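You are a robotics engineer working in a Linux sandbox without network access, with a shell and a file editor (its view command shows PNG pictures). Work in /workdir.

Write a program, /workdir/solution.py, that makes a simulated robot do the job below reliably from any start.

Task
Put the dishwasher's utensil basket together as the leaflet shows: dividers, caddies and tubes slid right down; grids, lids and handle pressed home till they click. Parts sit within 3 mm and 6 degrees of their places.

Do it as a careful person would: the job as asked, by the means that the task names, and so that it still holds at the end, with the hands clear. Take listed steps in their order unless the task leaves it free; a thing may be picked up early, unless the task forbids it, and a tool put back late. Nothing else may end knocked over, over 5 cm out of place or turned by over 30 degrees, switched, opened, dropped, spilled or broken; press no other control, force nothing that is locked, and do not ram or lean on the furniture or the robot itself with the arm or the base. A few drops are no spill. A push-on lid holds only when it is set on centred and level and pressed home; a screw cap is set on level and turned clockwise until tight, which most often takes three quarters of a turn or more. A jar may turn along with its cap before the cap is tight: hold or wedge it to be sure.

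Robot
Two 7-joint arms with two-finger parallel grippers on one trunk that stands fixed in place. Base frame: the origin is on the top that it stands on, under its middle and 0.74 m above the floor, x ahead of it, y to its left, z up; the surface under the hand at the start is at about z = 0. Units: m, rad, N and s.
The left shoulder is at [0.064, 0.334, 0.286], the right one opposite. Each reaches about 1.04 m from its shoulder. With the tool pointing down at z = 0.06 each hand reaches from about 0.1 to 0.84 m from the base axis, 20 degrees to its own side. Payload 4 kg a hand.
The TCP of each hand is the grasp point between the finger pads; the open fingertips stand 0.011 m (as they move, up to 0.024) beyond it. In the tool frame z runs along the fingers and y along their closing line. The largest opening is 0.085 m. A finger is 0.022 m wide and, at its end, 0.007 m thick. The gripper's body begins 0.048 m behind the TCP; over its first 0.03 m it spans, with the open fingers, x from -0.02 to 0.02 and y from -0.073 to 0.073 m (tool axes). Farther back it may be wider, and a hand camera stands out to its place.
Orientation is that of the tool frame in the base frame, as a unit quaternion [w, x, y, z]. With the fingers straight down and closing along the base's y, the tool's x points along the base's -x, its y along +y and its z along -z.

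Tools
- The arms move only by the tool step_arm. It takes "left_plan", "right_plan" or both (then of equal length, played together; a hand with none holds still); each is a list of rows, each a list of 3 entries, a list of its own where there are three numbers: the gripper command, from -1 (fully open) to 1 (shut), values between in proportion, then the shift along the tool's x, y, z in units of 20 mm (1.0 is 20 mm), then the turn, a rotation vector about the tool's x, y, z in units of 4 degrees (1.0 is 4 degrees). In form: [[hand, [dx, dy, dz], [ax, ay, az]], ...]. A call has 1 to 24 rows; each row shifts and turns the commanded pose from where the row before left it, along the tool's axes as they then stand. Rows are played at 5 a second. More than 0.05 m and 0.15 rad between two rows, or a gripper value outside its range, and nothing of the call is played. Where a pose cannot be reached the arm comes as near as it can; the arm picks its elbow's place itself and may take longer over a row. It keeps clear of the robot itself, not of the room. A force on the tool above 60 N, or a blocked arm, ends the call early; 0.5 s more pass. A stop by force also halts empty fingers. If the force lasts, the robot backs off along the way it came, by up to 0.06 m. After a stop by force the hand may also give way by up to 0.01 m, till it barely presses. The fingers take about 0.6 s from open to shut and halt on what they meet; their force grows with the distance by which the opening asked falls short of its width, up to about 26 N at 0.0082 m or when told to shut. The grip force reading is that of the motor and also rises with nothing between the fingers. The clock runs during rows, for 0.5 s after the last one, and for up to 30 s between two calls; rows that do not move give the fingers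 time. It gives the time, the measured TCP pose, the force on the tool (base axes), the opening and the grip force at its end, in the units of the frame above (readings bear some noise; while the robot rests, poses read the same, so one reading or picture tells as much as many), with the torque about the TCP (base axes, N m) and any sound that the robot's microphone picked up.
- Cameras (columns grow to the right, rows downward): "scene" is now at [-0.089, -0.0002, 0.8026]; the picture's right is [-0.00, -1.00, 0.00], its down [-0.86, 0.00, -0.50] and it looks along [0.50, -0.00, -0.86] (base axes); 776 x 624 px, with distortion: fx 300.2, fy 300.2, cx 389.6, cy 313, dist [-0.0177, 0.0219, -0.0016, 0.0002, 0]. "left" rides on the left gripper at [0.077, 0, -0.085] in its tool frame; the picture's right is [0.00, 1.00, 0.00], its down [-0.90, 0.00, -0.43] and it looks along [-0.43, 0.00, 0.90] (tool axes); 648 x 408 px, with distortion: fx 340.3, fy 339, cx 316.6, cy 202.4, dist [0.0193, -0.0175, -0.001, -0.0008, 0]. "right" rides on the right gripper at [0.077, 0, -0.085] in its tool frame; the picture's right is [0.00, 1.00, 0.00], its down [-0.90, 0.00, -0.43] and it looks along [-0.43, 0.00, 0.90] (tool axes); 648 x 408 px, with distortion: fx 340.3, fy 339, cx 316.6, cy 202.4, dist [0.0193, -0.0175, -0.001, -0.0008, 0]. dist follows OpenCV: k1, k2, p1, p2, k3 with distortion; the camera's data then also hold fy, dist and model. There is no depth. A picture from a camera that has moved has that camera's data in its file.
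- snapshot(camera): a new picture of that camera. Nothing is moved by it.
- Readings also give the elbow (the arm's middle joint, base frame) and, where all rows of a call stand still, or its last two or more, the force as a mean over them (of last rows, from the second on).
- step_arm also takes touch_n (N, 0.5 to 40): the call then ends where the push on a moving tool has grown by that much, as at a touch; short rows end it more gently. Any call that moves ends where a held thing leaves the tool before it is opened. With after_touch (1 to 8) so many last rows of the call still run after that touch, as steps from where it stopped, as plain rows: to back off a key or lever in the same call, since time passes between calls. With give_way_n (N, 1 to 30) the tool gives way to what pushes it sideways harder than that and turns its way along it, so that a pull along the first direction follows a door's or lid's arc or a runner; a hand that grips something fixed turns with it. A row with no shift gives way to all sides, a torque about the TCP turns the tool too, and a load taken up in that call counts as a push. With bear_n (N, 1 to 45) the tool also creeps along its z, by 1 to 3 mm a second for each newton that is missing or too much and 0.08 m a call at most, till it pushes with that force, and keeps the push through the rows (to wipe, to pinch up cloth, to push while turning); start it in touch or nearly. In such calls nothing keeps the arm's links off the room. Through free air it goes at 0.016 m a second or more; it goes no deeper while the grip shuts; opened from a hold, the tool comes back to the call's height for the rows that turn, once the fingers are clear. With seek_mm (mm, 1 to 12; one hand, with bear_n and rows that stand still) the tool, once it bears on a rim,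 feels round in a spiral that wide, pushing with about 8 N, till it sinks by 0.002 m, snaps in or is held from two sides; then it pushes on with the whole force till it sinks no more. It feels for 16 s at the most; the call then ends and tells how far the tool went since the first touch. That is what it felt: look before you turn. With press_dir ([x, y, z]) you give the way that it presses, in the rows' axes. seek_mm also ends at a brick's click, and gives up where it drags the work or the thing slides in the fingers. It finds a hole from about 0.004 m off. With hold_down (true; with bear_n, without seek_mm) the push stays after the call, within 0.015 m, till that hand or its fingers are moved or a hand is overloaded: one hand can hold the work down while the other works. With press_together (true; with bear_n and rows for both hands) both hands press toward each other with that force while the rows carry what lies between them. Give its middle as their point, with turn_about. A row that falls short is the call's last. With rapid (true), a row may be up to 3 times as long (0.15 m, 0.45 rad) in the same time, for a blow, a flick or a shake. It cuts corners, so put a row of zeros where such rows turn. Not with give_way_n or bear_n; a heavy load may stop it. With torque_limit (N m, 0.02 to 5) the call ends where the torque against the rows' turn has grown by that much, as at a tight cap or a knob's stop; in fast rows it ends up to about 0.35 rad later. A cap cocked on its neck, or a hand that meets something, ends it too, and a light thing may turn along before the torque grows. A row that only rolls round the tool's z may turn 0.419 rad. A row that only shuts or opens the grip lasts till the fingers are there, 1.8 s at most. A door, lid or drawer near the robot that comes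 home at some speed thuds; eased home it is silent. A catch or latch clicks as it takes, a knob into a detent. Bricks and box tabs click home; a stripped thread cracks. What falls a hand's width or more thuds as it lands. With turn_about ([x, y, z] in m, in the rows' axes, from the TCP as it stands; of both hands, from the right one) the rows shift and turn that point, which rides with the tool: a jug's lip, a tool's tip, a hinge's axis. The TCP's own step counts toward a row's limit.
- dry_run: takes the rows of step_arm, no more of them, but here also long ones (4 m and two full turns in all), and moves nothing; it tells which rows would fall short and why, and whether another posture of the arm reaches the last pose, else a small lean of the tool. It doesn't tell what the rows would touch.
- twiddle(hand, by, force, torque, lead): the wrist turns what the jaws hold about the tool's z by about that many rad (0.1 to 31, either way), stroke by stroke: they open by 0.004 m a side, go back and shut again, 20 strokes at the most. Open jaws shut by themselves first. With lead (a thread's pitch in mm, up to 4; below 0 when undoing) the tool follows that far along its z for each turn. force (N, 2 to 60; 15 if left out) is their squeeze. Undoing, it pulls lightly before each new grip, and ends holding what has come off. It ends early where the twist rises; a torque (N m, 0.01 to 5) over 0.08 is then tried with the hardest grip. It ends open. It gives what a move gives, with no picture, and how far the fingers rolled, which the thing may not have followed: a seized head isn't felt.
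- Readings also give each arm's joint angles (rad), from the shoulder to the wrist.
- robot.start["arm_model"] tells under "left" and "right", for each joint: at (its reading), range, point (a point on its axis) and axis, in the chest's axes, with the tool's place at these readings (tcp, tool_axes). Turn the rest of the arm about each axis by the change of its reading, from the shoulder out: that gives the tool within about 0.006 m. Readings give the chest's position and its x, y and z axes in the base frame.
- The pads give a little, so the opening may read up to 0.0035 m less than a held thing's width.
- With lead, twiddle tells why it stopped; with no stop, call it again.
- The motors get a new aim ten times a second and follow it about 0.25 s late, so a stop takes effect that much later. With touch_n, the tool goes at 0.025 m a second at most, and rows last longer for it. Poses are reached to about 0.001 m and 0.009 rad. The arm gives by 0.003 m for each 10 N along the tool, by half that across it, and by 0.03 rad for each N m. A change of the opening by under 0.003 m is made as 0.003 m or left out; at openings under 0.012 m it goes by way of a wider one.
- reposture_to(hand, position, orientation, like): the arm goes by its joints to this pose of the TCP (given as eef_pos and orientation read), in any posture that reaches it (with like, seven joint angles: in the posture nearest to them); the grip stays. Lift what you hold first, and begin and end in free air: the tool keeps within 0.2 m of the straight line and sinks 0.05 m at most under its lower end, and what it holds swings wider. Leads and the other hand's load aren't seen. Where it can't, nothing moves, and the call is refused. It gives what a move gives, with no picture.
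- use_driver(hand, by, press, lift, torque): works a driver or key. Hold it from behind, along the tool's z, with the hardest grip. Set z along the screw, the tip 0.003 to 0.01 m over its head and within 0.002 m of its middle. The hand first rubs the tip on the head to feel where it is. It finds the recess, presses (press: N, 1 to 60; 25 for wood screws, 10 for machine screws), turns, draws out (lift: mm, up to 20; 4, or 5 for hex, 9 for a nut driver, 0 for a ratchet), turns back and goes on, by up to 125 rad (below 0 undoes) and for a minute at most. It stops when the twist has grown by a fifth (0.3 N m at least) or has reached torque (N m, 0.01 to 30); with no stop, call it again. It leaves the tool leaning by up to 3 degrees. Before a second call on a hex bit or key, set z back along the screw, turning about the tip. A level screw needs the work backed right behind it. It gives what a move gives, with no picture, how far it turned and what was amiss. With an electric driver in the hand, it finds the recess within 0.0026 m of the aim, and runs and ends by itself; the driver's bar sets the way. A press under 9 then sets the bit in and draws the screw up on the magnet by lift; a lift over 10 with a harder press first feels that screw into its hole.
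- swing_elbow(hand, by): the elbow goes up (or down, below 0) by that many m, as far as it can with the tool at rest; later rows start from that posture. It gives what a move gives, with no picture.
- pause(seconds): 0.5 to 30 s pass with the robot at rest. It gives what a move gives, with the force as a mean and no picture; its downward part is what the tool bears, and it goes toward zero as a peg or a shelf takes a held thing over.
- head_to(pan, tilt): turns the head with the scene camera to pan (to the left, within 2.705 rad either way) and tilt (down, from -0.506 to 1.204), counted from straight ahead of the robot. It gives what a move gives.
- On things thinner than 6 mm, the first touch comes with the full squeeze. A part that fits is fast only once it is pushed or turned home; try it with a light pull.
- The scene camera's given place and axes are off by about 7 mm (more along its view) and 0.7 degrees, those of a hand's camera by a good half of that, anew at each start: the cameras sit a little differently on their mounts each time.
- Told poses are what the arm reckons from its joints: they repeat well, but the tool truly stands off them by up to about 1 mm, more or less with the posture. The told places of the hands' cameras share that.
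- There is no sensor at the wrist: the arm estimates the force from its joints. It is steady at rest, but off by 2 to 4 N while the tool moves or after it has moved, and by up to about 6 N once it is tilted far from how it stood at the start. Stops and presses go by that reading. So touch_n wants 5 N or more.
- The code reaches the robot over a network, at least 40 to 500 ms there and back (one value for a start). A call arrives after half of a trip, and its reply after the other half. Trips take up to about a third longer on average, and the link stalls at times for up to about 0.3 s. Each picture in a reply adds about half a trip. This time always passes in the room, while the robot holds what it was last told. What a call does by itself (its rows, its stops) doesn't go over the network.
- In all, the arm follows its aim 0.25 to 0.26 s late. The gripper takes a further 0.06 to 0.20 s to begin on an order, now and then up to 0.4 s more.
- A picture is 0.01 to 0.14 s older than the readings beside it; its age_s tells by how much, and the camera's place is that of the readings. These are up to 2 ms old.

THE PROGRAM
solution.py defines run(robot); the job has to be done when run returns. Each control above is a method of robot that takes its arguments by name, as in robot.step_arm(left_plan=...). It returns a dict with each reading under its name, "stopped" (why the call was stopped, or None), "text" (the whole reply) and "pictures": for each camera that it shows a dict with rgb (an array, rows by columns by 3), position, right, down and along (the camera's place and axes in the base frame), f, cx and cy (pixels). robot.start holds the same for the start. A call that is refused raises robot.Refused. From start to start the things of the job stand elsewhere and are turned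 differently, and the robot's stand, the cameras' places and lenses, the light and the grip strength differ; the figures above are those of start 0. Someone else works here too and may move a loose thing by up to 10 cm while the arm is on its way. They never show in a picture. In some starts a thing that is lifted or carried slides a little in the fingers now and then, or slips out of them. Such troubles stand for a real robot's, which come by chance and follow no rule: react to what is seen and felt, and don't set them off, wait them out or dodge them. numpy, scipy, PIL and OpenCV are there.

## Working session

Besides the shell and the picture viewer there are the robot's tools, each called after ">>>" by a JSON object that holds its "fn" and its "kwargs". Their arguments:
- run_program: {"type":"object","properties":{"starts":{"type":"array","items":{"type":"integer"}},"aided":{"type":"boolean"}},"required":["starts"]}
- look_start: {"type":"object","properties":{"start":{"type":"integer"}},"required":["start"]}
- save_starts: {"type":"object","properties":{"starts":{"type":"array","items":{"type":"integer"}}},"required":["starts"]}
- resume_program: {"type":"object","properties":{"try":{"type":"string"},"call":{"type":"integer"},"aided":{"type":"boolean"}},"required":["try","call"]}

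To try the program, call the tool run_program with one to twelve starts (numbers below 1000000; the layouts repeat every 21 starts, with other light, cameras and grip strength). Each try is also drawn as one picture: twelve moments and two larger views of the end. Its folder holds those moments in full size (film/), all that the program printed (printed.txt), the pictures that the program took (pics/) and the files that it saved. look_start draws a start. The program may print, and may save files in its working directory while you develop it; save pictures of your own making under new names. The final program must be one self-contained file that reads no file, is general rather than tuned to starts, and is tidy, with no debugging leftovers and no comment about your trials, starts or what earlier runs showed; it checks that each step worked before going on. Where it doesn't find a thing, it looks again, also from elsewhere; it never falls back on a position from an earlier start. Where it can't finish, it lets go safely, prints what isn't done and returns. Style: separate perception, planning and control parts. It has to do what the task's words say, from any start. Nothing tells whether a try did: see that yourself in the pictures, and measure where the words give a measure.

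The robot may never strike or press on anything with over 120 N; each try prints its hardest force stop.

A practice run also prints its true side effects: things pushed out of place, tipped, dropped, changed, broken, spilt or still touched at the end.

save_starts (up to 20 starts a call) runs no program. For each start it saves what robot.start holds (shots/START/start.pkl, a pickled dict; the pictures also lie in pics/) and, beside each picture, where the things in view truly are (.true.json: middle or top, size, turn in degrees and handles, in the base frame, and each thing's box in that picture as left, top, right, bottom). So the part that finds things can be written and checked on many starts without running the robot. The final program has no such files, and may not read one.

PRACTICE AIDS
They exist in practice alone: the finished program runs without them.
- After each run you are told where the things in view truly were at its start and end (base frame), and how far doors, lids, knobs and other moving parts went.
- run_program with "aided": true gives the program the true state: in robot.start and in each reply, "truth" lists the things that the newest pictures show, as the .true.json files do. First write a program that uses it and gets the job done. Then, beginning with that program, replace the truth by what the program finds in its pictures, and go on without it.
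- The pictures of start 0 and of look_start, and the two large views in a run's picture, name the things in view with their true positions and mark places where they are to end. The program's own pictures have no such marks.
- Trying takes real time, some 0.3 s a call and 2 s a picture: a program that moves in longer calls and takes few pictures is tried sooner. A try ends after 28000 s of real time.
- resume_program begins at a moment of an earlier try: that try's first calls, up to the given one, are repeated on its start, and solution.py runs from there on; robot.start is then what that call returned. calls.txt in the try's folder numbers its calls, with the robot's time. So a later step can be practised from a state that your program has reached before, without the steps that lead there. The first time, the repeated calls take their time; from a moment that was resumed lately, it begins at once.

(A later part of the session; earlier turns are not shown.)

```bash
cd /workdir/dev; cat src/c_vision.py
```

```text
from b_shapes import *  #DEV


# ======================================================================
# Perception: pictures and model fitting
# ======================================================================

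# Spans of warmth, greenness and brightness, all from the logarithms of red, green and blue.
COLOURS = {
    "yellow": ((0.3, 9), (0.14, 9), (0, 9)),
    "orange": ((0.66, 9), (-0.18, 0.16), (0, 9)),
    "teal": ((-9, -0.19), (0.15, 9), (0, 9)),
    "blue": ((-9, -0.26), (-9, 0.07), (0, 9)),
    "brown": ((0.14, 0.62), (-0.15, 0.06), (3.2, 4.6)),
    "white": ((-0.15, 0.15), (-0.06, 0.07), (4.35, 9)),
    "grey": ((-0.2, 0.11), (-0.06, 0.06), (3.6, 9)),
    "dark": ((-0.28, 0.11), (-0.07, 0.07), (3.3, 4.6)),
}
FINEST = 0.6 * MM     # the shapes are no truer than this, however small a pixel is
TINT_AXES = np.array([[0.955, -0.105, -0.85], [-0.585, 1.115, -0.53], [1 / 3, 1 / 3, 1 / 3]], np.float32)


def colour_map(rgb):
    """Warmth, greenness and brightness of each pixel, after taking out the colour cast."""
    smooth = cv2.GaussianBlur(rgb.astype(np.float32), (0, 0), 0.8)
    pixels = cv2.GaussianBlur(smooth, (0, 0), 1.3)[::4, ::4].reshape(-1, 3)
    tints, usual = np.log(pixels[pixels.min(1) > 25]) @ TINT_AXES[:2].T, np.array([0.1, 0.035])
    cast = usual
    for _ in range(8):
        weights = np.exp(-0.5 * (((tints - cast) / (0.05, 0.025)) ** 2).sum(1))
        cast = usual + 0.8 * weights @ (tints - usual) / (weights.sum() + 1)
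    gains = np.exp(np.linalg.solve(TINT_AXES, np.r_[cast, 0]))
    return (np.log(smooth / gains.astype(np.float32) + 10) @ TINT_AXES.T).transpose(2, 0, 1)


class Body:
    """A shape at a pose."""

    def __init__(self, shape, pose):
        self.shape, self.pose = shape, pose

    @property
    def middle(self):
        return apply(self.pose, self.shape.middle)


class View:
    """One picture, with its camera and the robot parts that hide some of it."""

    def __init__(self, picture, mount=np.eye(4), blinds=()):
        self.rgb = np.ascontiguousarray(picture["rgb"])
        axes = squared_up(np.column_stack([picture[key] for key in ("right", "down", "along")]))
        self.told = frame(picture["position"], axes)
        self.pose = self.told @ mount
        self.focal = np.array([picture["f"], picture.get("fy", picture["f"])])
        self.centre = np.array([picture["cx"], picture["cy"]])
        self.distortion = np.array(picture.get("dist", np.zeros(5)), float)
        self.size = np.array(self.rgb.shape[1::-1])
        self.blinds = list(blinds)

    def project(self, points):
        local = ((points - self.pose[:3, 3]) @ self.pose[:3, :3]).astype(np.float32)
        depth = np.maximum(local[..., 2], 1e-3)
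        x, y = (np.clip(local[..., k] / depth, -1.6, 1.6) for k in (0, 1))
        k1, k2, p1, p2, k3 = self.distortion.tolist()
        r = x * x + y * y
        radial = 1 + r * (k1 + r * (k2 + r * k3))
        bent = np.stack([x * radial + 2 * p1 * x * y + p2 * (r + 2 * x * x),
                         y * radial + p1 * (r + 2 * y * y) + 2 * p2 * x * y], -1)
        return bent * self.focal + self.centre

    def slopes(self, points):
        """Change of each point's pixel with its place: N x 2 x 3."""
        axes = self.pose[:3, :3]
        local = (points - self.pose[:3, 3]) @ axes
        depth = local[:, 2, None, None]
        return self.focal[:, None] * (axes.T[:2] - local[:, :2, None] / depth * axes[:, 2]) / depth

    def covers(self, points, margin=3):
        pixels = self.project(points)
        ahead = (points - self.pose[:3, 3]) @ self.pose[:3, 2] > 0.02
        return ahead & np.all((pixels > margin) & (pixels < self.size - 1 - margin), axis=-1)

    def pixel_size(self, point):
        return np.linalg.norm(point - self.pose[:3, 3]) / self.focal[0]

    @cached_property
    def tones(self):
        return cv2.GaussianBlur(np.log(self.rgb.astype(np.float32) + 25), (0, 0), 0.7)

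    @cached_property
    def tints(self):
        return colour_map(self.rgb)

    @lru_cache(maxsize=24)
    def likeness(self, colours):
        """How much each pixel looks like one of these colours, 0 to 1."""
        shares = [[0.5 + 0.5 * np.tanh(np.minimum(values - low, high - values) / softness)
                   for values, (low, high), softness in zip(self.tints, COLOURS[colour], (0.05, 0.025, 0.15))]
                  for colour in colours]
        return np.prod(shares, axis=1).max(0).astype(np.float32)

    @cached_property
    def edge_field(self):
        """Strength and direction of the edge at each pixel, as a vector at twice its angle."""
        dx, dy = (cv2.Sobel(self.tones, cv2.CV_32F, *order, scale=1 / 8) for order in ((1, 0), (0, 1)))
        xx, yy, xy = (dx * dx).sum(2), (dy * dy).sum(2), (dx * dy).sum(2)
        return np.dstack([xx - yy, 2 * xy]) / (xx + yy + 0.07 ** 2)[..., None]

    @cached_property
    def texture(self):
        """How full of edges each pixel's neighbourhood is, 0 to 1."""
        return np.minimum(1, 3 * cv2.GaussianBlur(np.linalg.norm(self.edge_field, axis=2), (0, 0), 3))

    @lru_cache(maxsize=10)
    def guide(self, colours, blur):
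        """Blurred edge field (two channels) and colour likeness, for searching."""
        return cv2.GaussianBlur(np.dstack([self.edge_field, self.likeness(colours)]), (0, 0), max(blur, 0.5))


def sample(image, pixels):
    pixels = pixels.astype(np.float32)
    return cv2.remap(image, pixels[..., 0], pixels[..., 1], cv2.INTER_LINEAR,
                     borderMode=cv2.BORDER_REPLICATE)


def hidden_by(boxes, eye, points, slack):
    """Which points lie more than `slack` behind a box, as seen from the eye."""
    rays = points - eye
    enter, leave = ray_spans(eye, rays, boxes)
    limit = 1 - slack / np.linalg.norm(rays, axis=1, keepdims=True)
    return np.any((enter < leave - 1e-4) & (enter < limit) & (leave > 0), axis=1)


def may_hide(eye, other, body):
    line, to_other = body.middle - eye, other.middle - eye
    nearest = line * np.clip(to_other @ line / (line @ line), 0, 1)
    return np.linalg.norm(to_other - nearest) < other.shape.radius + body.shape.radius


def in_sight(view, body, points, others):
    """Which of the body's own points (in its frame) the view shows."""
    placed = apply(body.pose, points)
    seen = view.covers(placed)
    eye = view.pose[:3, 3]
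    blockers = [(body.pose, body.shape.hull, 8 * MM), (body.pose, body.shape.bars, 0.4 * MM)]
    blockers += [(other.pose, other.shape.hull, 0.8 * MM) for other in others
                 if other is not body and may_hide(eye, other, body)]
    blockers += [(pose, boxes, 0.0) for pose, boxes in view.blinds]
    for pose, boxes, slack in blockers:
        if seen.any():
            into = inverse(pose)
            seen[seen] = ~hidden_by(boxes, apply(into, eye), apply(into, placed[seen]), slack)
    return seen


def thinned(indices, most):
    return indices if len(indices) <= most else np.sort(np.random.default_rng(0).choice(indices, most, False))


class Edges:
    """The edges of a body that one view should show."""

    def __init__(self, view, body, others=(), main_only=False, most=900):
        shape = body.shape
        sight = unit(apply(inverse(body.pose), view.pose[:3, 3]) - shape.points)
        facing = np.einsum("nkj,nj->nk", shape.normals, sight)
        contour = (facing.max(1) > 0) & (facing.min(1) <= 0)
        crease = (facing.min(1) > 0) & shape.main & ~shape.smooth
        across = np.abs((sight * shape.directions).sum(1)) < 0.93
        wanted = (contour | crease) & across & (shape.main | (not main_only))
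        picked = thinned(np.flatnonzero(wanted), 3 * most)
        picked = picked[in_sight(view, body, shape.points[picked], others)]
        self.index = thinned(picked, most)
        self.view, self.body = view, body
        self.contour = contour[self.index]
        self.locate()
        pixel = view.pixel_size(self.places.mean(0)) if len(self) else FINEST
        self.scale = np.clip(FINEST / pixel, 1, 2)

    def __len__(self):
        return len(self.index)

    def locate(self, pose=None):
        """Places, pixels and outward picture normals of the edge points."""
        pose = self.body.pose if pose is None else pose
        shape, axes = self.body.shape, pose[:3, :3]
        self.places = apply(pose, shape.points[self.index])
        self.pixels = self.view.project(self.places)
        self.slopes = self.view.slopes(self.places)
        along = unit(np.einsum("nij,nj->ni", self.slopes, shape.directions[self.index] @ axes.T))
        outward = np.einsum("nij,nj->ni", self.slopes, shape.normals[self.index].sum(1) @ axes.T)
        across = along[:, ::-1] * (1, -1)
        self.across = across * np.where((across * outward).sum(1) < 0, -1, 1)[:, None]

    def match(self, reach):
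        """Offset (pixels, outward) of the picture's edge from each point; nan where none."""
        if not len(self):
            return np.zeros(0)
        reach = round(2 * reach * self.scale) / 2
        steps = np.arange(-reach - 2, reach + 2.01, 0.5)
        line = self.pixels[:, None] + self.across[:, None] * steps[:, None]
        along = self.across[:, None, ::-1] * (1.2, -1.2)
        profile = sum(sample(self.view.tones, line + k * along) for k in (-1, 0, 1)) / 3
        strength = np.linalg.norm(profile[:, 2:] - profile[:, :-2], axis=2)
        left, mid, right = strength[:, 1:-3], strength[:, 2:-2], strength[:, 3:-1]
        likeness = sample(self.view.likeness(self.body.shape.colours), line)
        falling = (likeness[:, :-6] - likeness[:, 6:]) * self.contour[:, None]
        steps = steps[3:-3]
        merit = (mid >= left) * (mid > right) * (mid > 0.022) * mid / (mid + 0.08)
        merit = merit * np.clip(0.6 + 2 * falling, 0, 1) * np.exp(-0.5 * (steps / reach) ** 2)
        rows, best = np.arange(len(self)), merit.argmax(1)
        left, mid, right = left[rows, best], mid[rows, best], right[rows, best]
        offsets = steps[best] + 0.25 * (right - left) / np.maximum(2 * mid - left - right, 1e-6)
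        return np.where(merit[rows, best] > 0.05, offsets, np.nan)


def face_places(view, body, others=(), most=200):
    shape = body.shape
    sight = unit(apply(inverse(body.pose), view.pose[:3, 3]) - shape.face_points)
    picked = thinned(np.flatnonzero((sight * shape.face_normals).sum(1) > 0.15), 3 * most)
    picked = thinned(picked[in_sight(view, body, shape.face_points[picked], others)], most)
    return apply(body.pose, shape.face_points[picked])


class Play:
    """The freedom of a pose in a fit: a twist about a frame, and its likely size."""

    def __init__(self, about, spread):
        self.about, self.spread, self.twist = about, np.asarray(spread, float), np.zeros(6)

    def motion(self):
        return self.about @ frame(self.twist[:3], rotation(self.twist[3:])) @ inverse(self.about)


def twist_rows(about, places, pulls):
    axes = about[:3, :3]
    return np.hstack([pulls @ axes, np.cross(places - about[:3, 3], pulls) @ axes])


def fit(views, plays, others=(), view_spread=None, mount_spread=None, reaches=(3, 2, 1.5), main_only=False):
    """Moves the bodies (keys of `plays`) onto the edges in the views.

    With `view_spread` (one per view) the cameras may move too, and with `mount_spread`
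    all of them by one common twist, which is returned as a pose.
    """
    starts = {item: item.pose for item in (*plays, *views)}
    own = [Play(np.eye(4), spread) for spread in view_spread or ()]
    mount = [Play(np.eye(4), mount_spread)] if mount_spread is not None else []
    unknowns = [*dict.fromkeys(plays.values()), *own, *mount]
    column = {play: slice(6 * k, 6 * k + 6) for k, play in enumerate(unknowns)}
    stiffness = np.concatenate([play.spread for play in unknowns]) ** -2.0
    for reach in reaches:
        seen = [(k, Edges(view, body, [*others, *plays], main_only))
                for k, view in enumerate(views) for body in plays]
        found = [(k, edges, edges.pixels + edges.across * edges.match(reach)[:, None]) for k, edges in seen]
        for _ in range(4):
            normal = np.diag(stiffness)
            load = -stiffness * np.concatenate([play.twist for play in unknowns])
            for k, edges, targets in found:
                good = ~np.isnan(targets[:, 0])
                if good.sum() < 4:
                    continue
                misses = ((targets - edges.pixels) * edges.across).sum(1)[good]
                pulls = np.einsum("ni,nij->nj", edges.across, edges.slopes)[good]
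                rows = np.zeros((len(misses), len(stiffness)))
                play = plays[edges.body]
                rows[:, column[play]] = twist_rows(play.about, edges.places[good], pulls)
                for camera_play in own[k:k + 1] + mount:
                    rows[:, column[camera_play]] = -twist_rows(edges.view.pose, edges.places[good], pulls)
                weights = 4 / (1 + len(misses) / 80) / (1 + (misses / (0.4 * reach * edges.scale)) ** 2)
                normal += rows.T @ (rows * weights[:, None])
                load += rows.T @ (misses * weights)
            step = np.linalg.solve(normal, load)
            for play in unknowns:
                play.twist = play.twist + step[column[play]]
            for body, play in plays.items():
                body.pose = play.motion() @ starts[body]
            for k, view in enumerate(views):
                view.pose = starts[view]
                for camera_play in mount + own[k:k + 1]:
                    view.pose = view.pose @ camera_play.motion()
            for _, edges, _ in found:
                edges.locate()
    return mount[0].motion() if mount else None


def agreement(views, body, others=(), main_only=False):
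    """Share of the body's edges in sight that the pictures confirm, and their number."""
    seen = [Edges(view, body, others, main_only) for view in views]
    offsets = np.concatenate([edges.match(2.0) / edges.scale for edges in seen])
    return (float(np.nan_to_num(np.exp(-offsets ** 2 / 1.2)).mean()) if len(offsets) else 0.0), len(offsets)


def search(views, body, poses, shifts, step, others=(), main_only=True):
    """Scores each of the poses at each of the shifts, which lie `step` apart."""
    scores = np.zeros((len(poses), len(shifts)))
    shifts = np.asarray(shifts, np.float32)
    others = [other for other in others if other is not body]
    for view in views:
        blur = 0.45 * step / view.pixel_size(body.middle)
        guide = view.guide(body.shape.colours, round(2 * blur) / 2)
        likeness = np.ascontiguousarray(guide[..., 2])
        for row, pose in zip(scores, poses):
            trial = Body(body.shape, pose)
            edges = Edges(view, trial, others, main_only, most=160)
            faces = face_places(view, trial, others, most=80)
            if len(edges) < 10 or not len(faces):
                continue
            moved = view.project(edges.places[:, None] + shifts)
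            nx, ny = edges.across.T
            along = sample(guide, moved)
            line = (nx * nx - ny * ny) @ along[..., 0] + (2 * nx * ny) @ along[..., 1]
            rim = edges.across[:, None] * (1 + blur)
            contrast = edges.contour @ (sample(likeness, moved - rim) - sample(likeness, moved + rim))
            filled = sample(likeness, view.project(faces[:, None] + shifts))
            row += (line + contrast) / (len(edges) + 20) + 0.5 * filled.mean(0)
    return scores / len(views)


def lattice_of(step, *half_spans):
    """All shifts, `step` apart, within the half spans along x, y and z."""
    ticks = [step * np.arange(-round(span / step), round(span / step) + 1) for span in half_spans]
    return np.stack(np.meshgrid(*ticks, indexing="ij"), -1).reshape(-1, len(ticks))
```

```bash
cd /workdir/dev; cat src/d_finding.py src/e_kinematics.py
```

```text
from c_vision import *  #DEV


# ======================================================================
# Perception: finding things
# ======================================================================

RESTING = (4 * MM, 4 * MM, 2 * MM, 0.03, 0.03, 0.08)
STANDING = (3 * MM, 3 * MM, 0.3 * MM, 0.0005, 0.0005, 0.02)
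CALIBRATED = (0.6 * MM,) * 3 + (0.002,) * 3
WORK_VIEWS = [(0.4 * MM,) * 3 + (0.002,) * 3, (0.8 * MM,) * 3 + (0.003,) * 3]
UNCALIBRATED = (5 * MM,) * 3 + (0.006,) * 3
LIKELY, SURE, CLEARLY = 0.45, 0.66, 0.06      # qualities of a fit, and a difference between two
STILL = (1.5 * MM, 1.5 * MM, 0.7 * MM, 0.01, 0.01, 0.03)


def corners_of(box):
    return np.array([[box[i, 0], box[j, 1], box[k, 2]] for i in (0, 1) for j in (0, 1) for k in (0, 1)])


def resting(shape, tilt=np.eye(4)):
    """The shape tilted and set on the table, its middle over the origin."""
    lowest = min(apply(tilt, corners_of(box))[:, 2].min() for box in shape.hull)
    return shift(*-apply(tilt, shape.middle)[:2], -lowest) @ tilt


def silhouette(view, solids):
    """A mask of the pixels that these (pose, boxes) cover."""
    mask = np.zeros(view.size[::-1], np.uint8)
    for pose, boxes in solids:
        for box in boxes:
            corners = apply(pose, corners_of(box))
            if np.all((corners - view.pose[:3, 3]) @ view.pose[:3, 2] > 0):
                cv2.fillConvexPoly(mask, cv2.convexHull((8 * view.project(corners)).astype(np.int32)), 1, shift=3)
    return mask.astype(np.float32)


def unexplained(view, known):
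    """A mask of the pixels that neither the robot nor a known thing covers."""
    solids = [(body.pose, body.shape.bounds[None]) for body in known if body.shape is not TRAY]
    return 1 - silhouette(view, [*solids, *view.blinds])


def overlap(views, body, others):
    """How well the body's silhouette matches the patch of its colour, 0 to 1."""
    both, either = 0.0, 1.0
    around = body.shape.bounds + np.array([[-12 * MM], [12 * MM]])
    for view in views:
        weight = silhouette(view, [(body.pose, [around])]) * unexplained(view, [o for o in others if o is not body])
        mask, likeness = silhouette(view, [(body.pose, body.shape.hull)]), view.likeness(body.shape.colours)
        both += (weight * mask * likeness).sum()
        either += (weight * np.maximum(mask, likeness)).sum()
    return both / either


def proposals(views, shape, rest, known, area, count):
    """Places in the area (low and high corner) where the pictures have a patch like the shape."""
    step = np.clip(shape.radius / 8, 5 * MM, 15 * MM)
    xs, ys = (np.arange(low, high, step) for low, high in np.transpose(area))
    cells = np.stack(np.meshgrid(xs, ys, 0.0, indexing="ij"), -1)[:, :, 0]
    inside = apply(rest, shape.face_points)
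    around = apply(rest, shape.outline + 3 * step * shape.normals[shape.main].sum(1))
    around = around[box_distance(apply(inverse(rest), around * (1, 1, 0) + UP * np.clip(
        around[:, 2:], inside[:, 2].min(), inside[:, 2].max())), shape.bounds[None]) > 2 * step]
    levels = np.unique(np.quantile(inside[:, 2], [0.15, 0.4, 0.65, 0.9]).round(2))
    volume = np.zeros((len(levels), *cells.shape[:2], 2), np.float32)
    for view in views:
        mask = unexplained(view, known)
        likeness = view.likeness(shape.colours) * (view.texture if shape.perforated else 1)
        layers = cv2.GaussianBlur(np.dstack([likeness * mask, mask]), (0, 0), 2)
        for layer, level in zip(volume, levels):
            layer += sample(layers, view.project(cells + UP * level)) * view.covers(cells + UP * level)[..., None]
    volume = volume[..., 0] / (volume[..., 1] + 0.3)
    points = np.concatenate([inside, around])
    weights = np.r_[np.full(len(inside), 1 / len(inside)), np.full(len(around), -0.7 / len(around))]
    level_of = np.abs(points[:, 2:] - levels).argmin(1)
    half = int(np.hypot(*points.T[:2]).max() / step) + 2
    heat = np.zeros(cells.shape[:2], np.float32)
    for yaw in range(0, 360, 15):
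        kernels = np.zeros((len(levels), 2 * half + 1, 2 * half + 1), np.float32)
        offsets = np.round(apply(turn(z=yaw * DEG), points)[:, :2] / step).astype(int) + half
        np.add.at(kernels, (level_of, *offsets.T), weights)
        heat = np.maximum(heat, sum(cv2.filter2D(layer, -1, kernel, borderType=cv2.BORDER_CONSTANT)
                                    for layer, kernel in zip(volume, kernels)))
    for _ in range(count):
        best = np.unravel_index(heat.argmax(), heat.shape)
        if heat[best] < 0.12:
            return
        HEAT[0] = heat[best]  #LOG
        yield cells[best]
        heat[np.linalg.norm(cells - cells[best], axis=2) < 0.6 * shape.radius] = 0


def best_views(views, body, others, count):
    points = body.shape.face_points[thinned(np.arange(len(body.shape.face_points)), 300)]
    merits = [in_sight(view, body, points, others).mean() / view.pixel_size(body.middle) for view in views]
    return [views[k] for k in np.argsort(merits)[::-1][:count] if merits[k] > 0.25 * max(merits)]


def quality(views, body, others=()):
    """How well the pictures bear out the body's edges and colour, 0 to 1."""
    share, count = agreement(views, body, others)
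    fills = [sample(view.likeness(body.shape.colours), view.project(places)[None])[0]
             for view in views for places in [face_places(view, body, others)] if len(places)]
    if not fills:
        return 0.0
    return share * count / (count + 15) * min(1.0, np.concatenate(fills).mean() / 0.6)


def fit_alone(views, body, others, spread, view_spread, reaches=(3, 2, 1.5), about=None):
    """Fits one body and tells its quality; the cameras give way for this fit only."""
    poses = [view.pose for view in views]
    play = Play(frame(body.middle) if about is None else about, spread)
    fit(views, {body: play}, others, [view_spread] * len(views), reaches=reaches)
    merit = quality(views, body, others)
    for view, pose in zip(views, poses):
        view.pose = pose
    return merit


def locate(views, shape, poses, span, others, spread=RESTING, view_spread=CALIBRATED, keep=4, most_views=4):
    """The body that fits best within `span` of one of the poses, and its quality."""
    probe = Body(shape, poses[0])
    views = best_views(views, probe, others, most_views)
    if not views:
        return probe, 0.0
    step = max(span / 5, 2 * MM)
    shifts = lattice_of(step, span, span, 0)
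    scores = search(views, probe, poses, shifts, step, others)
    tried, results = [], []
    for row in np.argsort(-scores.max(1)):
        if len(tried) == keep or any(gap_between(poses[row], pose)[1] < 25 * DEG for pose in tried):
            continue
        tried.append(poses[row])
        body = Body(shape, frame(shifts[scores[row].argmax()]) @ poses[row])
        for fine in (step / 2, step / 4)[:1 + (step > 4 * MM)]:
            about = frame(body.middle)
            turned = [about @ turn(z=k * min(fine / shape.radius, 5 * DEG)) @ inverse(about) @ body.pose
                      for k in range(-2, 3)]
            near = lattice_of(fine, 3 * fine, 3 * fine, 0)
            fine_scores = search(views, body, turned, near, fine, others)
            best_turn, best_shift = np.unravel_index(fine_scores.argmax(), fine_scores.shape)
            body.pose = frame(near[best_shift]) @ turned[best_turn]
        results.append((body, fit_alone(views, body, others, spread, view_spread, (4, 3, 2, 1.5))))
    return max(results, key=lambda result: result[1] + overlap(views, result[0], others))


def check_turn(views, body, others, **options):
    """Tries the body at all turns about its own axis, since several of them look much alike."""
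    poses = [body.pose @ turn(z=yaw * DEG) for yaw in range(0, 360, 10 if body.shape is TUBE else 90)]
    return locate(views, body.shape, poses, 6 * MM, others, most_views=5, **options)


def stands_free(body, others):
    """Whether the body keeps out of the other things and out from under the leaflet."""
    def clashes(other):
        local = apply(inverse(other.pose), body.middle)
        if other.shape is body.shape is TRAY:
            return np.linalg.norm(local) < TRAY.radius
        if other.shape is LEAFLET:
            return local[0] > 0 and abs(local[1]) < 0.21
        inside = box_distance(local[None], other.shape.hull)[0] < 0 or np.linalg.norm(local - other.shape.middle) < 12 * MM
        return inside and TRAY not in (body.shape, other.shape)

    return not any(map(clashes, others))


def area_around(point, reach):
    return np.array([point[:2] - reach, point[:2] + reach])


def find(views, shape, known, area, count, tilt=np.eye(4), yaws=range(0, 360, 10), **options):
    """Up to `count` bodies of the shape that rest in the area and are not known yet."""
    rest, found, doubtful = shift(z=2 * MM * (shape is not BASKET)) @ resting(shape, tilt), [], []
    for place in proposals(views, shape, rest, known, area, 4 + 2 * count):
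        poses = [frame(place) @ turn(z=yaw * DEG) @ rest for yaw in yaws]
        body, merit = locate(views, shape, poses, max(0.4 * shape.radius, 16 * MM), [*known, *found], **options)
        if merit > 0.7 * LIKELY and shape in (CADDY, TUBE):
            body, merit = check_turn(views, body, [*known, *found], **options)
        LOG.append((shape.name, np.r_[place[:2], HEAT[0]], merit, body))  #LOG
        if merit > SURE and stands_free(body, [*known, *found]):
            found.append(body)
        elif merit > LIKELY:
            doubtful.append((merit, body))
        if len(found) == count:
            break
    for _, body in sorted(doubtful, key=lambda item: -item[0]):
        if len(found) < count and stands_free(body, [*known, *found]):
            found.append(body)
    return found


def follow(views, body, others, spread=STANDING):
    """Where a body is now that has stayed about where it was, and the quality of that."""
    others, near = [other for other in others if other is not body], Body(body.shape, body.pose)
    merit = fit_alone(views, near, others, spread, CALIBRATED, (3, 3, 2, 1.5))
    if merit < SURE:
        poses = [body.pose @ turn(z=yaw * DEG) for yaw in range(-12, 13, 3)]
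        farther, farther_merit = locate(views, body.shape, poses, 14 * MM, others, spread)
        if farther_merit > merit + CLEARLY:
            return farther, farther_merit
    return near, merit


def calibrate(views, basket):
    """How a hand's camera really sits on its mount, from views of the basket; None if they disagree."""
    shifts = lattice_of(2 * MM, 18 * MM, 18 * MM, 14 * MM)
    seen = np.concatenate([shifts[search([view], basket, [basket.pose], shifts, 2 * MM)[0].argmax()]
                           for view in views])
    rows = np.vstack([np.hstack([np.eye(3)[:, :2], -view.pose[:3, :3]]) for view in views])
    weights = np.ones(len(seen))
    for _ in range(6):
        errors = np.linalg.lstsq(rows * weights[:, None], seen * weights, rcond=None)[0]
        weights = 1 / np.hypot(rows @ errors - seen, 1.5 * MM)
    trial = Body(BASKET, shift(*errors[:2]) @ basket.pose)
    for view in views:
        view.pose = view.told @ frame(errors[2:])
    rest = fit(views, {trial: Play(trial.pose, STANDING)}, view_spread=[(0.4 * MM,) * 3 + (0.001,) * 3] * len(views),
               mount_spread=(3 * MM,) * 3 + (0.01,) * 3, reaches=(3, 3, 2, 1.5, 1.5))
    if np.mean([agreement([view], trial)[0] for view in views]) < 0.62:
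        return None
    basket.pose = trial.pose
    return frame(errors[2:]) @ rest


def turn_basket_right(views, basket):
    """Puts the side with the tubes' channels where the views of the long walls show it."""
    def match(pose):
        offsets = []
        for view in views:
            edges = Edges(view, Body(BASKET, pose), most=4000)
            x, y, z = BASKET.points[edges.index].T
            near_side = y * apply(inverse(pose), view.pose[:3, 3])[1] > 0
            at_channels = (np.abs(np.abs(x) - 52 * MM) < 15 * MM) & (np.abs(y) > 41 * MM) & (z < 62 * MM)
            offsets += list(edges.match(2.0)[near_side & at_channels])
        MATCH.append((np.nan_to_num(np.exp(-np.square(offsets) / 0.8)).mean(), len(offsets)))  #LOG
        return np.nan_to_num(np.exp(-np.square(offsets) / 0.8)).sum() / (len(offsets) + 1)

    basket.pose = max(basket.pose, basket.pose @ turn(z=np.pi), key=match)


def see_in_hand(views, part, held, others):
    """Finds how the part lies between the pads, where it may have slid or turned; tells the quality."""
    tool = views[0].tool
    part.pose = tool @ held
    poses = [tool @ turn(y=angle * DEG) @ held for angle in range(-16, 17, 2)]
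    shifts = lattice_of(1.5 * MM, 12 * MM, 0, 12 * MM) @ tool[:3, :3].T
    scores = sum(search(views, part, poses, shifts, 1.5 * MM, others, main_only) for main_only in (True, False))
    best_pose, best_shift = np.unravel_index(scores.argmax(), scores.shape)
    results, rest = [], [other for other in others if other is not part]
    for pose, doubt in ((part.pose, 0), (frame(shifts[best_shift]) @ poses[best_pose], CLEARLY)):
        trial = Body(part.shape, pose)
        merit = fit_alone(views, trial, rest, in_hand_spread(part), CALIBRATED, (3, 3, 2), tool)
        results.append((merit + agreement(views, trial, rest, True)[0] - doubt, merit, trial.pose))
    _, merit, part.pose = max(results, key=lambda result: result[0])
    return merit


def in_hand_spread(part):
    return 3 * MM, 0.6 * MM, 3 * MM, 0.005, 0.05, 0.05 if part.shape is TUBE else 0.007
LOG=[];HEAT=[0];MATCH=[]  #LOG
from d_finding import *  #DEV


# ======================================================================
# Planning: the arms' reach
# ======================================================================

DOWN = turn(y=np.pi)


def euler_zyz(matrix):
    tilt = np.arctan2(np.hypot(matrix[0, 2], matrix[1, 2]), matrix[2, 2])
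    first = np.arctan2(matrix[1, 2], matrix[0, 2])
    rest = rotation((0, -tilt, 0)) @ rotation((0, 0, -first)) @ matrix
    last = heading(rest)
    return np.array([first, tilt, last]), np.array([wrap(first + np.pi), -tilt, wrap(last + np.pi)])


class Kinematics:
    """One arm, as a ball shoulder, an elbow and a ball wrist."""

    def __init__(self, model, chest):
        self.at, self.limits = np.array(model["at"]), np.array(model["range"])
        self.points = apply(chest, model["point"])
        self.axes = unit(model["axis"]) @ chest[:3, :3].T
        self.tool = chest @ frame(model["tcp"], squared_up(np.transpose(model["tool_axes"])))
        self.upright, points, axes = self.forward(np.zeros(7))
        self.signs = np.sign(axes.sum(1))
        self.shoulder = np.r_[points[0, :2], points[1, 2]]
        self.upper, self.fore, self.hand = np.diff([*points[1::2, 2], self.upright[2, 3]])

    def forward(self, joints):
        """The tool's pose, and a point on each joint's axis and its direction."""
        carried, points, axes = np.eye(4), [], []
        for point, axis, angle in zip(self.points, self.axes, joints - self.at):
            points.append(apply(carried, point))
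            axes.append(carried[:3, :3] @ axis)
            spin = rotation(axis * angle)
            carried = carried @ frame(point - spin @ point, spin)
        return carried @ self.tool, np.array(points), np.array(axes)

    def postures(self, pose, swivel):
        line = pose[:3, 3] - self.hand * pose[:3, 2] - self.shoulder
        cosine = (line @ line - self.upper ** 2 - self.fore ** 2) / (2 * self.upper * self.fore)
        if not -1 < cosine < np.cos(0.45):
            return
        elbow, bearing = np.arccos(cosine), np.arctan2(line[1], line[0])
        pitch = np.arccos(unit(line)[2]) - np.arctan2(self.fore * np.sin(elbow), self.upper + self.fore * cosine)
        upper = rotation(unit(line) * swivel) @ rotation((0, 0, bearing)) @ rotation((0, pitch, 0))
        shoulder = min(euler_zyz(upper), key=lambda angles: abs(angles[2])) if swivel else (bearing, pitch, 0)
        fore = upper @ rotation((0, elbow, 0))
        for wrist in euler_zyz(fore.T @ pose[:3, :3] @ self.upright[:3, :3].T):
            yield np.r_[shoulder, elbow, wrist] * self.signs

    def room(self, joints):
        """How far the joints are from their limits, the rolling ones counting for half."""
        return np.min(np.minimum(joints - self.limits[:, 0], self.limits[:, 1] - joints) / (2, 1, 2, 1, 2, 1, 2))

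    def solve(self, pose, near=None):
        """Joints for the pose with the elbow up, or None; with `near`, only in that posture."""
        for swivel in (0, 0.3, -0.3):
            for joints in self.postures(pose, swivel):
                like = abs(joints[4]) < 2.0 if near is None else np.abs(joints - near)[4:].max() < 1.2
                if like and self.room(joints) > 0.04:
                    return joints
        return None

    def links(self, joints):
        """The upper arm and forearm as boxes."""
        _, points, axes = self.forward(joints)
        return [(frame(points[k], np.column_stack([axes[k], np.cross(along, axes[k]), along])),
                 block(55, 50, (-45, length / MM + 45))[None])
                for k, length in ((1, self.upper), (3, self.fore))
                for along in [axes[k + 1] * self.signs[k + 1]]]
```

```bash
cd /workdir/dev; cat src/f_planning.py
```

```text
from e_kinematics import *  #DEV


# ======================================================================
# Planning: what the leaflet asks for
# ======================================================================

HALF_TURN = turn(z=np.pi)


@dataclass(frozen=True)
class Handling:
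    """How one kind of part is held and put in; lengths in its own frame."""
    width: float            # between the pads
    depth: float            # height of the fingertips
    mouth: float            # height above its seat at which it enters
    key: tuple              # the point that has to meet the mouth
    plate: bool = False     # goes into slots; held by its faces
    railed: bool = False    # goes into a channel; only one way round
    clicks: bool = False


COVER = Handling(6 * MM, 12 * MM, 8 * MM, (0, 0, 0), clicks=True)
HANDLING = {
    DIVIDER: Handling(3 * MM, 64 * MM, 96 * MM, (0, 41.5 * MM, 0), plate=True),
    HANDLE: Handling(9.2 * MM, 126 * MM, 96 * MM, (0, 41.5 * MM, 0), plate=True, clicks=True),
    CADDY: Handling(56 * MM, 45 * MM, 56 * MM, (-30.7 * MM, 0, 6 * MM), railed=True),
    TUBE: Handling(24 * MM, 60 * MM, 56 * MM, (-17.7 * MM, 0, 6 * MM), railed=True),
    SPOON_GRID: COVER, FORK_GRID: COVER, LID: COVER,
}


@dataclass(eq=False)
class Seat:
    """A part's place in the basket or, if `on` is given, on the part in that seat."""
    shape: Shape
    pose: np.ndarray
    on: "Seat" = None
    part: Body = None


def leaflet_steps():
    def pair(shape, x, y, z, mirrored=False, yaw=0.0):
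        return [Seat(shape, shift(side * x * MM, y * MM, z * MM) @ turn(z=yaw + np.pi * (mirrored and side < 0)))
                for side in (1, -1)]

    caddies = pair(CADDY, 134.7, 0, 0, mirrored=True)
    return [pair(DIVIDER, 52, 0, 4), pair(SPOON_GRID, 26, 0, 92), pair(FORK_GRID, 78, 0, 92), caddies,
            [Seat(LID, shift(z=62 * MM), caddy) for caddy in caddies],
            pair(TUBE, 52, -65.3, 0, yaw=-np.pi / 2), [Seat(HANDLE, shift(z=4 * MM))]]


class World:
    """What is known to stand on the table."""

    def __init__(self):
        self.steps = leaflet_steps()
        self.seats = [seat for step in self.steps for seat in step]
        self.basket, self.things = None, []

    @property
    def assembly(self):
        return [self.basket, *(seat.part for seat in self.seats if seat.part in self.things)]

    def loose(self, shape):
        return [body for body in self.things if body.shape is shape and body not in self.assembly]

    def missing(self, shape):
        wanted = {LEAFLET: 1, TRAY: 2}.get(shape) or sum(seat.shape is shape and not seat.part for seat in self.seats)
        return wanted - len(self.loose(shape))

    def host(self, seat):
        return seat.on.part if seat.on else self.basket

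    def fill(self, seat, part):
        """Notes the part as seated; one that has no play becomes a piece of its host."""
        seat.part, host = part, self.host(seat)
        if not HANDLING[seat.shape].railed:
            host.shape = host.shape.joined(seat.shape, seat.pose)
            self.things.remove(part)

    def put(self, body, pose):
        """Gives a body a new pose; what hangs on the basket goes along with that."""
        motion = pose @ inverse(body.pose)
        for each in self.assembly if body is self.basket else [body]:
            each.pose = motion @ each.pose


# ======================================================================
# Planning: keeping clear
# ======================================================================

HEIGHTS = (0.135, 0.19, 0.25, 0.31)
LEANS = np.radians([0, 12, -12, 22, -22, 31, -31, 39, -39])


class Solid:
    """Boxes at a pose, and the room to leave around them."""

    def __init__(self, pose, boxes, margin=0.0):
        self.pose, self.boxes, self.margin = pose, np.reshape(boxes, (-1, 2, 3)), margin
        middles = apply(pose, self.boxes.mean(1))
        halves = (self.boxes[:, 1] - self.boxes[:, 0]) / 2 @ np.abs(pose[:3, :3]).T
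        self.low, self.high = (middles - halves).min(0), (middles + halves).max(0)

    def meets(self, other, extra=0.0):
        margin = self.margin + other.margin + extra
        return (max((self.low - other.high).max(), (other.low - self.high).max()) < margin
                and separation(self.pose, self.boxes, other.pose, other.boxes) < margin)


def clear(solids, obstacles, extra=0.0):
    return not any(solid.meets(obstacle, extra) for solid in solids for obstacle in obstacles)


TABLE = Solid(np.eye(4), block(2000, 2000, (-50, 0)), 1 * MM)
MAST = Solid(np.eye(4), block((-130, 70), 45, (0, 850)), 8 * MM)
UNSURVEYED = [Solid(np.eye(4), block(2000, 2000, (0, 170))), Solid(np.eye(4), block((630, 2000), 2000, (0, 270)))]


def arm_solids(arm, joints, opening=None):
    """The arm's links, its hand and what that holds; a hand about to open holds nothing."""
    tool = arm.kinematics.forward(joints)[0]
    solids = [Solid(*link) for link in arm.kinematics.links(joints)]
    solids.append(Solid(tool, hand_boxes(arm.opening if opening is None else opening)))
    if arm.load and opening is None:
        solids.append(Solid(tool @ arm.held, arm.load.shape.bounds))
    return solids


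def base_solid(arm):
    return Solid(frame(arm.kinematics.shoulder * (1, 1, 0)), block(46, 46, (0, 335)), 10 * MM)


def look_pose(arm, target, azimuth, elevation, distance):
    """The tool's pose that has its camera look at the target from this direction, past the fingers."""
    eye = target + distance * rotation((0, 0, azimuth)) @ rotation((0, -elevation, 0))[:, 0]
    return frame(eye) @ turn(z=azimuth + np.pi) @ turn(y=elevation - 70 * DEG) @ DOWN @ frame(-arm.camera[:3, 3])


def grip_pose(shape, lean=0.0):
    """The tool's pose in the frame of the part that it holds, leaning about the closing line."""
    handling = HANDLING[shape]
    depth = handling.depth + (11 * MM * abs(np.sin(lean)) if handling is COVER else 0)
    return (shift(z=depth) @ turn(z=-np.pi / 2 * handling.plate) @ turn(y=lean) @ DOWN
            @ shift(z=-fingertip(handling.width)))


def open_width(shape):
    return HANDLING[shape].width + 20 * MM


@dataclass
class Transfer:
    """One way to take a part to a seat or, without a seat, to a spot on the table."""
    arm: object
    part: Body
    grip: np.ndarray
    goal: np.ndarray        # in the frame of the seat's host, or in the base frame
    cost: float
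    seat: Seat = None
    flip: np.ndarray = None


class Planner:
    def __init__(self, world, arms):
        self.world, self.arms = world, arms
        self.unknown = UNSURVEYED

    def other(self, arm):
        return next(other for other in self.arms if other is not arm)

    def park_pose(self, arm):
        side = np.sign(arm.kinematics.shoulder[1])
        return shift(0.27, 0.6 * side, 0.31) @ turn(z=-side * 130 * DEG) @ DOWN

    def thing_solids(self, without=()):
        held = [arm.load for arm in self.arms]
        solids = [Solid(body.pose, body.shape.hull, 2.5 * MM) for body in self.world.things
                  if body not in without and body not in held]
        for leaflet in self.world.loose(LEAFLET):
            behind = frame(leaflet.pose[:3, 3]) @ turn(z=heading(leaflet.pose))
            solids += [Solid(leaflet.pose, block((0, 60), 210, (0, 297)), 6 * MM),
                       Solid(behind, block((190, 900), 2000, (0, 2000)))]
        return solids

    def obstacles(self, arm, without=(), parked=False):
        """All that the arm has to keep clear of; the other arm where it is, or parked."""
        other = self.other(arm)
        joints = other.kinematics.solve(self.park_pose(other)) if parked else other.joints
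        robot = arm_solids(other, joints)
        for solid in robot:
            solid.margin = 25 * MM
        return [TABLE, MAST, base_solid(other), *robot, *self.unknown, *self.thing_solids(without)]

    def stands_clear(self, arm, joints, obstacles, opening=None, extra=0.0):
        solids = arm_solids(arm, joints, opening)
        return clear(solids, obstacles, extra) and clear(solids[2:], [base_solid(arm)], extra)

    def raised(self, arm, pose, height, near=None):
        """The pose moved up till the hand and its load are at that height, or as far as it reaches."""
        solids = [Solid(pose, hand_boxes(arm.opening))]
        solids += [Solid(pose @ arm.held, arm.load.shape.bounds)] if arm.load else []
        for rise in np.arange(height - min(solid.low[2] for solid in solids), 1 * MM, -10 * MM):
            if arm.kinematics.solve(shift(z=rise) @ pose, near) is not None:
                return shift(z=rise) @ pose
        return pose

    def swing(self, arm, goal):
        """Joints for the goal, if the arm can swing there from where it is."""
        joints, start = arm.kinematics.solve(goal), arm.joints
        if joints is None:
            return None
        obstacles = self.obstacles(arm)
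        shares = np.linspace(0, 1, 3 + int(np.abs(joints - start).max() / 0.04))[1:]
        if all(self.stands_clear(arm, start + share * (joints - start), obstacles,
                                 extra=min(10 * MM, 50 * MM * min(share, 1 - share))) for share in shares):
            return joints
        return None

    def goes_straight(self, arm, goal):
        obstacles = self.obstacles(arm)
        postures = [arm.kinematics.solve(blend(arm.aim, goal, share), arm.joints) for share in (0.25, 0.5, 0.75, 1)]
        return all(joints is not None and self.stands_clear(arm, joints, obstacles) for joints in postures)

    def halfway(self, arm, goal):
        """A pose in the open before the arm, turned like the goal."""
        return frame(arm.kinematics.shoulder * (0, 0.8, 0) + (0.38, 0, 0.28), goal[:3, :3])

    def effort(self, arm, pose, opening, obstacles):
        """How awkward it is for the arm to come down to the pose; infinite if it can't."""
        joints = arm.kinematics.solve(pose)
        if joints is None:
            return np.inf
        worst = 0.0
        for rise in (0, 0.03, 0.07, 0.13):
            above = arm.kinematics.solve(shift(z=rise) @ pose, joints)
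            if above is None or not self.stands_clear(arm, above, obstacles, opening):
                return np.inf
            tightness = 10 * max(0.0, 0.15 - arm.kinematics.room(above)) + 4 * max(0.0, 0.9 - abs(above[3]))
            worst = max(worst, tightness + 3 * abs(above[2]))
        return worst

    def picks(self, part, any_way=False):
        """The ways to take hold of the part: arm, half turn or none, lean and cost."""
        flips = [np.eye(4)] if HANDLING[part.shape].railed and not any_way else [np.eye(4), HALF_TURN]
        for arm in self.arms:
            obstacles = self.obstacles(arm, [part], parked=True)
            across = 1.5 * (part.middle[1] * arm.kinematics.shoulder[1] < -0.03)
            for flip in flips:
                for lean in LEANS:
                    pose = part.pose @ flip @ grip_pose(part.shape, lean)
                    cost = self.effort(arm, pose, open_width(part.shape), obstacles)
                    if cost < np.inf:
                        yield arm, flip, lean, cost + across + abs(lean) / (12 * DEG)

    def transfers(self, part, seats):
        """The ways to take the part straight to one of the seats, the best first."""
        handling, ways = HANDLING[part.shape], []
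        obstacles = {arm: self.obstacles(arm, [part], parked=True) for arm in self.arms}
        for arm, flip, lean, cost in self.picks(part):
            grip = grip_pose(part.shape, lean)
            for seat in seats:
                for turned in [False] if handling.railed else [False, True]:
                    goal = seat.pose @ turn(z=np.pi * turned)
                    pose = self.world.host(seat).pose @ goal @ grip
                    effort = self.effort(arm, pose, handling.width + 10 * MM, obstacles[arm])
                    inward_camera = 2.0 * (part.shape is LID and not turned)
                    if effort < np.inf:
                        ways.append(Transfer(arm, part, grip, goal, cost + effort + inward_camera, seat, flip))
        return sorted(ways, key=lambda way: way.cost)

    def free_spots(self, shape, without):
        """Places on the bare table before the robot with room for the part and a hand around it."""
        others = self.thing_solids(without) + [Solid(self.world.basket.pose, block(165, (-80, 50), (0, 100)))]
        spots = lattice_of(0.03, 0.15, 0.3, 0) + (0.3, 0, 0)
        room = block(*[shape.radius / MM + 12] * 2, (0, 60))
        for spot in spots[np.argsort(np.linalg.norm(spots - (0.3, 0.03, 0), axis=1))]:
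            if clear([Solid(frame(spot), room)], [*others, MAST, *map(base_solid, self.arms)]):
                yield spot

    def stopover(self, part, seats):
        """A way to set the part down where it can be taken to a seat from, or None."""
        picks = sorted(self.picks(part, any_way=True), key=lambda pick: pick[3])
        for spot in islice(self.free_spots(part.shape, [part]), 6):
            ways = []
            for yaw in range(0, 360, 45):
                goal = frame(spot) @ turn(z=yaw * DEG)
                start, part.pose = part.pose, goal
                onward = self.transfers(part, seats)
                part.pose = start
                for arm, flip, lean, cost in picks[:8] if onward else []:
                    grip = flip @ grip_pose(part.shape, lean)
                    effort = self.effort(arm, goal @ grip, open_width(part.shape), self.obstacles(arm, [part], True))
                    ways.append(Transfer(arm, part, grip, goal, cost + effort + onward[0].cost, flip=np.eye(4)))
            if any(way.cost < np.inf for way in ways):
                return min(ways, key=lambda way: way.cost)
        return None

    def reachable(self, arm, pose, parked=False):
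        joints = arm.kinematics.solve(pose)
        return joints is not None and self.stands_clear(arm, joints, self.obstacles(arm, parked=parked), extra=8 * MM)

    def watch_pose(self, arm, points):
        """A pose from which this arm's camera sees the points, best along the other hand's closing line."""
        worker = self.other(arm)
        blockers = [*self.thing_solids(), Solid(worker.pose, hand_boxes(worker.opening))]
        closing, options = np.arctan2(*worker.pose[1::-1, 1]), []
        for turned, elevation, distance in product(np.radians(range(0, 360, 15)), (32, 42), (0.3, 0.37)):
            pose = look_pose(arm, points.mean(0), closing + turned, elevation * DEG, distance)
            eye = (pose @ arm.camera)[:3, 3]
            hidden = np.any([hidden_by(solid.boxes, apply(inverse(solid.pose), eye),
                                       apply(inverse(solid.pose), points), 1 * MM) for solid in blockers], axis=0)
            own_side = unit(eye - points.mean(0)) @ unit(arm.kinematics.shoulder - worker.kinematics.shoulder)
            merit = 1 - hidden.mean() - 0.4 * np.sin(turned) ** 2 + 0.15 * own_side - (elevation - 32) / 200 - (distance - 0.3)
            if hidden.mean() < 0.7:
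                options.append((merit, pose))
        options.sort(key=lambda option: -option[0])
        return next((pose for _, pose in options if self.reachable(arm, pose)), None)

    def basket_spot(self):
        """The nearest pose of the basket with room for the parts that hang on it; None if it has that."""
        basket, assembly = self.world.basket, self.world.assembly
        others = self.thing_solids(assembly)
        seats = [seat for seat in self.world.seats if HANDLING[seat.shape].railed and not seat.part]

        def roomy(pose, extra):
            parts = [Solid(pose @ seat.pose, seat.shape.bounds) for seat in seats]
            hands = [Solid(pose @ seat.pose @ grip_pose(seat.shape), hand_boxes(open_width(seat.shape)))
                     for seat in seats]
            return clear([*parts, *hands, Solid(pose, BASKET.bounds)], others, extra)

        if roomy(basket.pose, 1.5 * MM):
            return None
        moves = [(*offset[:2], yaw * DEG) for offset in lattice_of(5 * MM, 0.09, 0.09, 0) for yaw in (0, 8, -8, 16, -16)]
        moves.sort(key=lambda move: np.hypot(*move[:2]) + 0.12 * abs(move[2]))
        for extra in (7 * MM, 2 * MM):
            for x, y, yaw in moves:
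                pose = shift(x, y) @ basket.pose @ turn(z=yaw)
                if roomy(pose, extra):
                    return pose
        return None

    def basket_slide(self, goal):
        """The best arm, and its pose in the basket's frame, to slide the basket to the goal; or None."""
        wall = shift(z=78 * MM) @ DOWN @ shift(z=-fingertip(3 * MM))
        grips = [shift(x * MM, y * MM) @ flip @ wall
                 for x, y, flip in product((26, -26), (43.5, -43.5), (np.eye(4), HALF_TURN))]
        grips += [seat.pose @ flip @ grip_pose(seat.shape) for seat in self.world.seats
                  if seat.part and seat.shape is SPOON_GRID for flip in (np.eye(4), HALF_TURN)]
        ways = []
        for arm, grip in product(self.arms, grips):
            cost = self.effort(arm, self.world.basket.pose @ grip, 24 * MM, self.obstacles(arm, parked=True))
            cost += self.effort(arm, goal @ grip, 24 * MM, self.obstacles(arm, self.world.assembly, True))
            if cost < np.inf:
                ways.append((cost, arm, grip))
        return min(ways, key=lambda way: way[0])[1:] if ways else None
```

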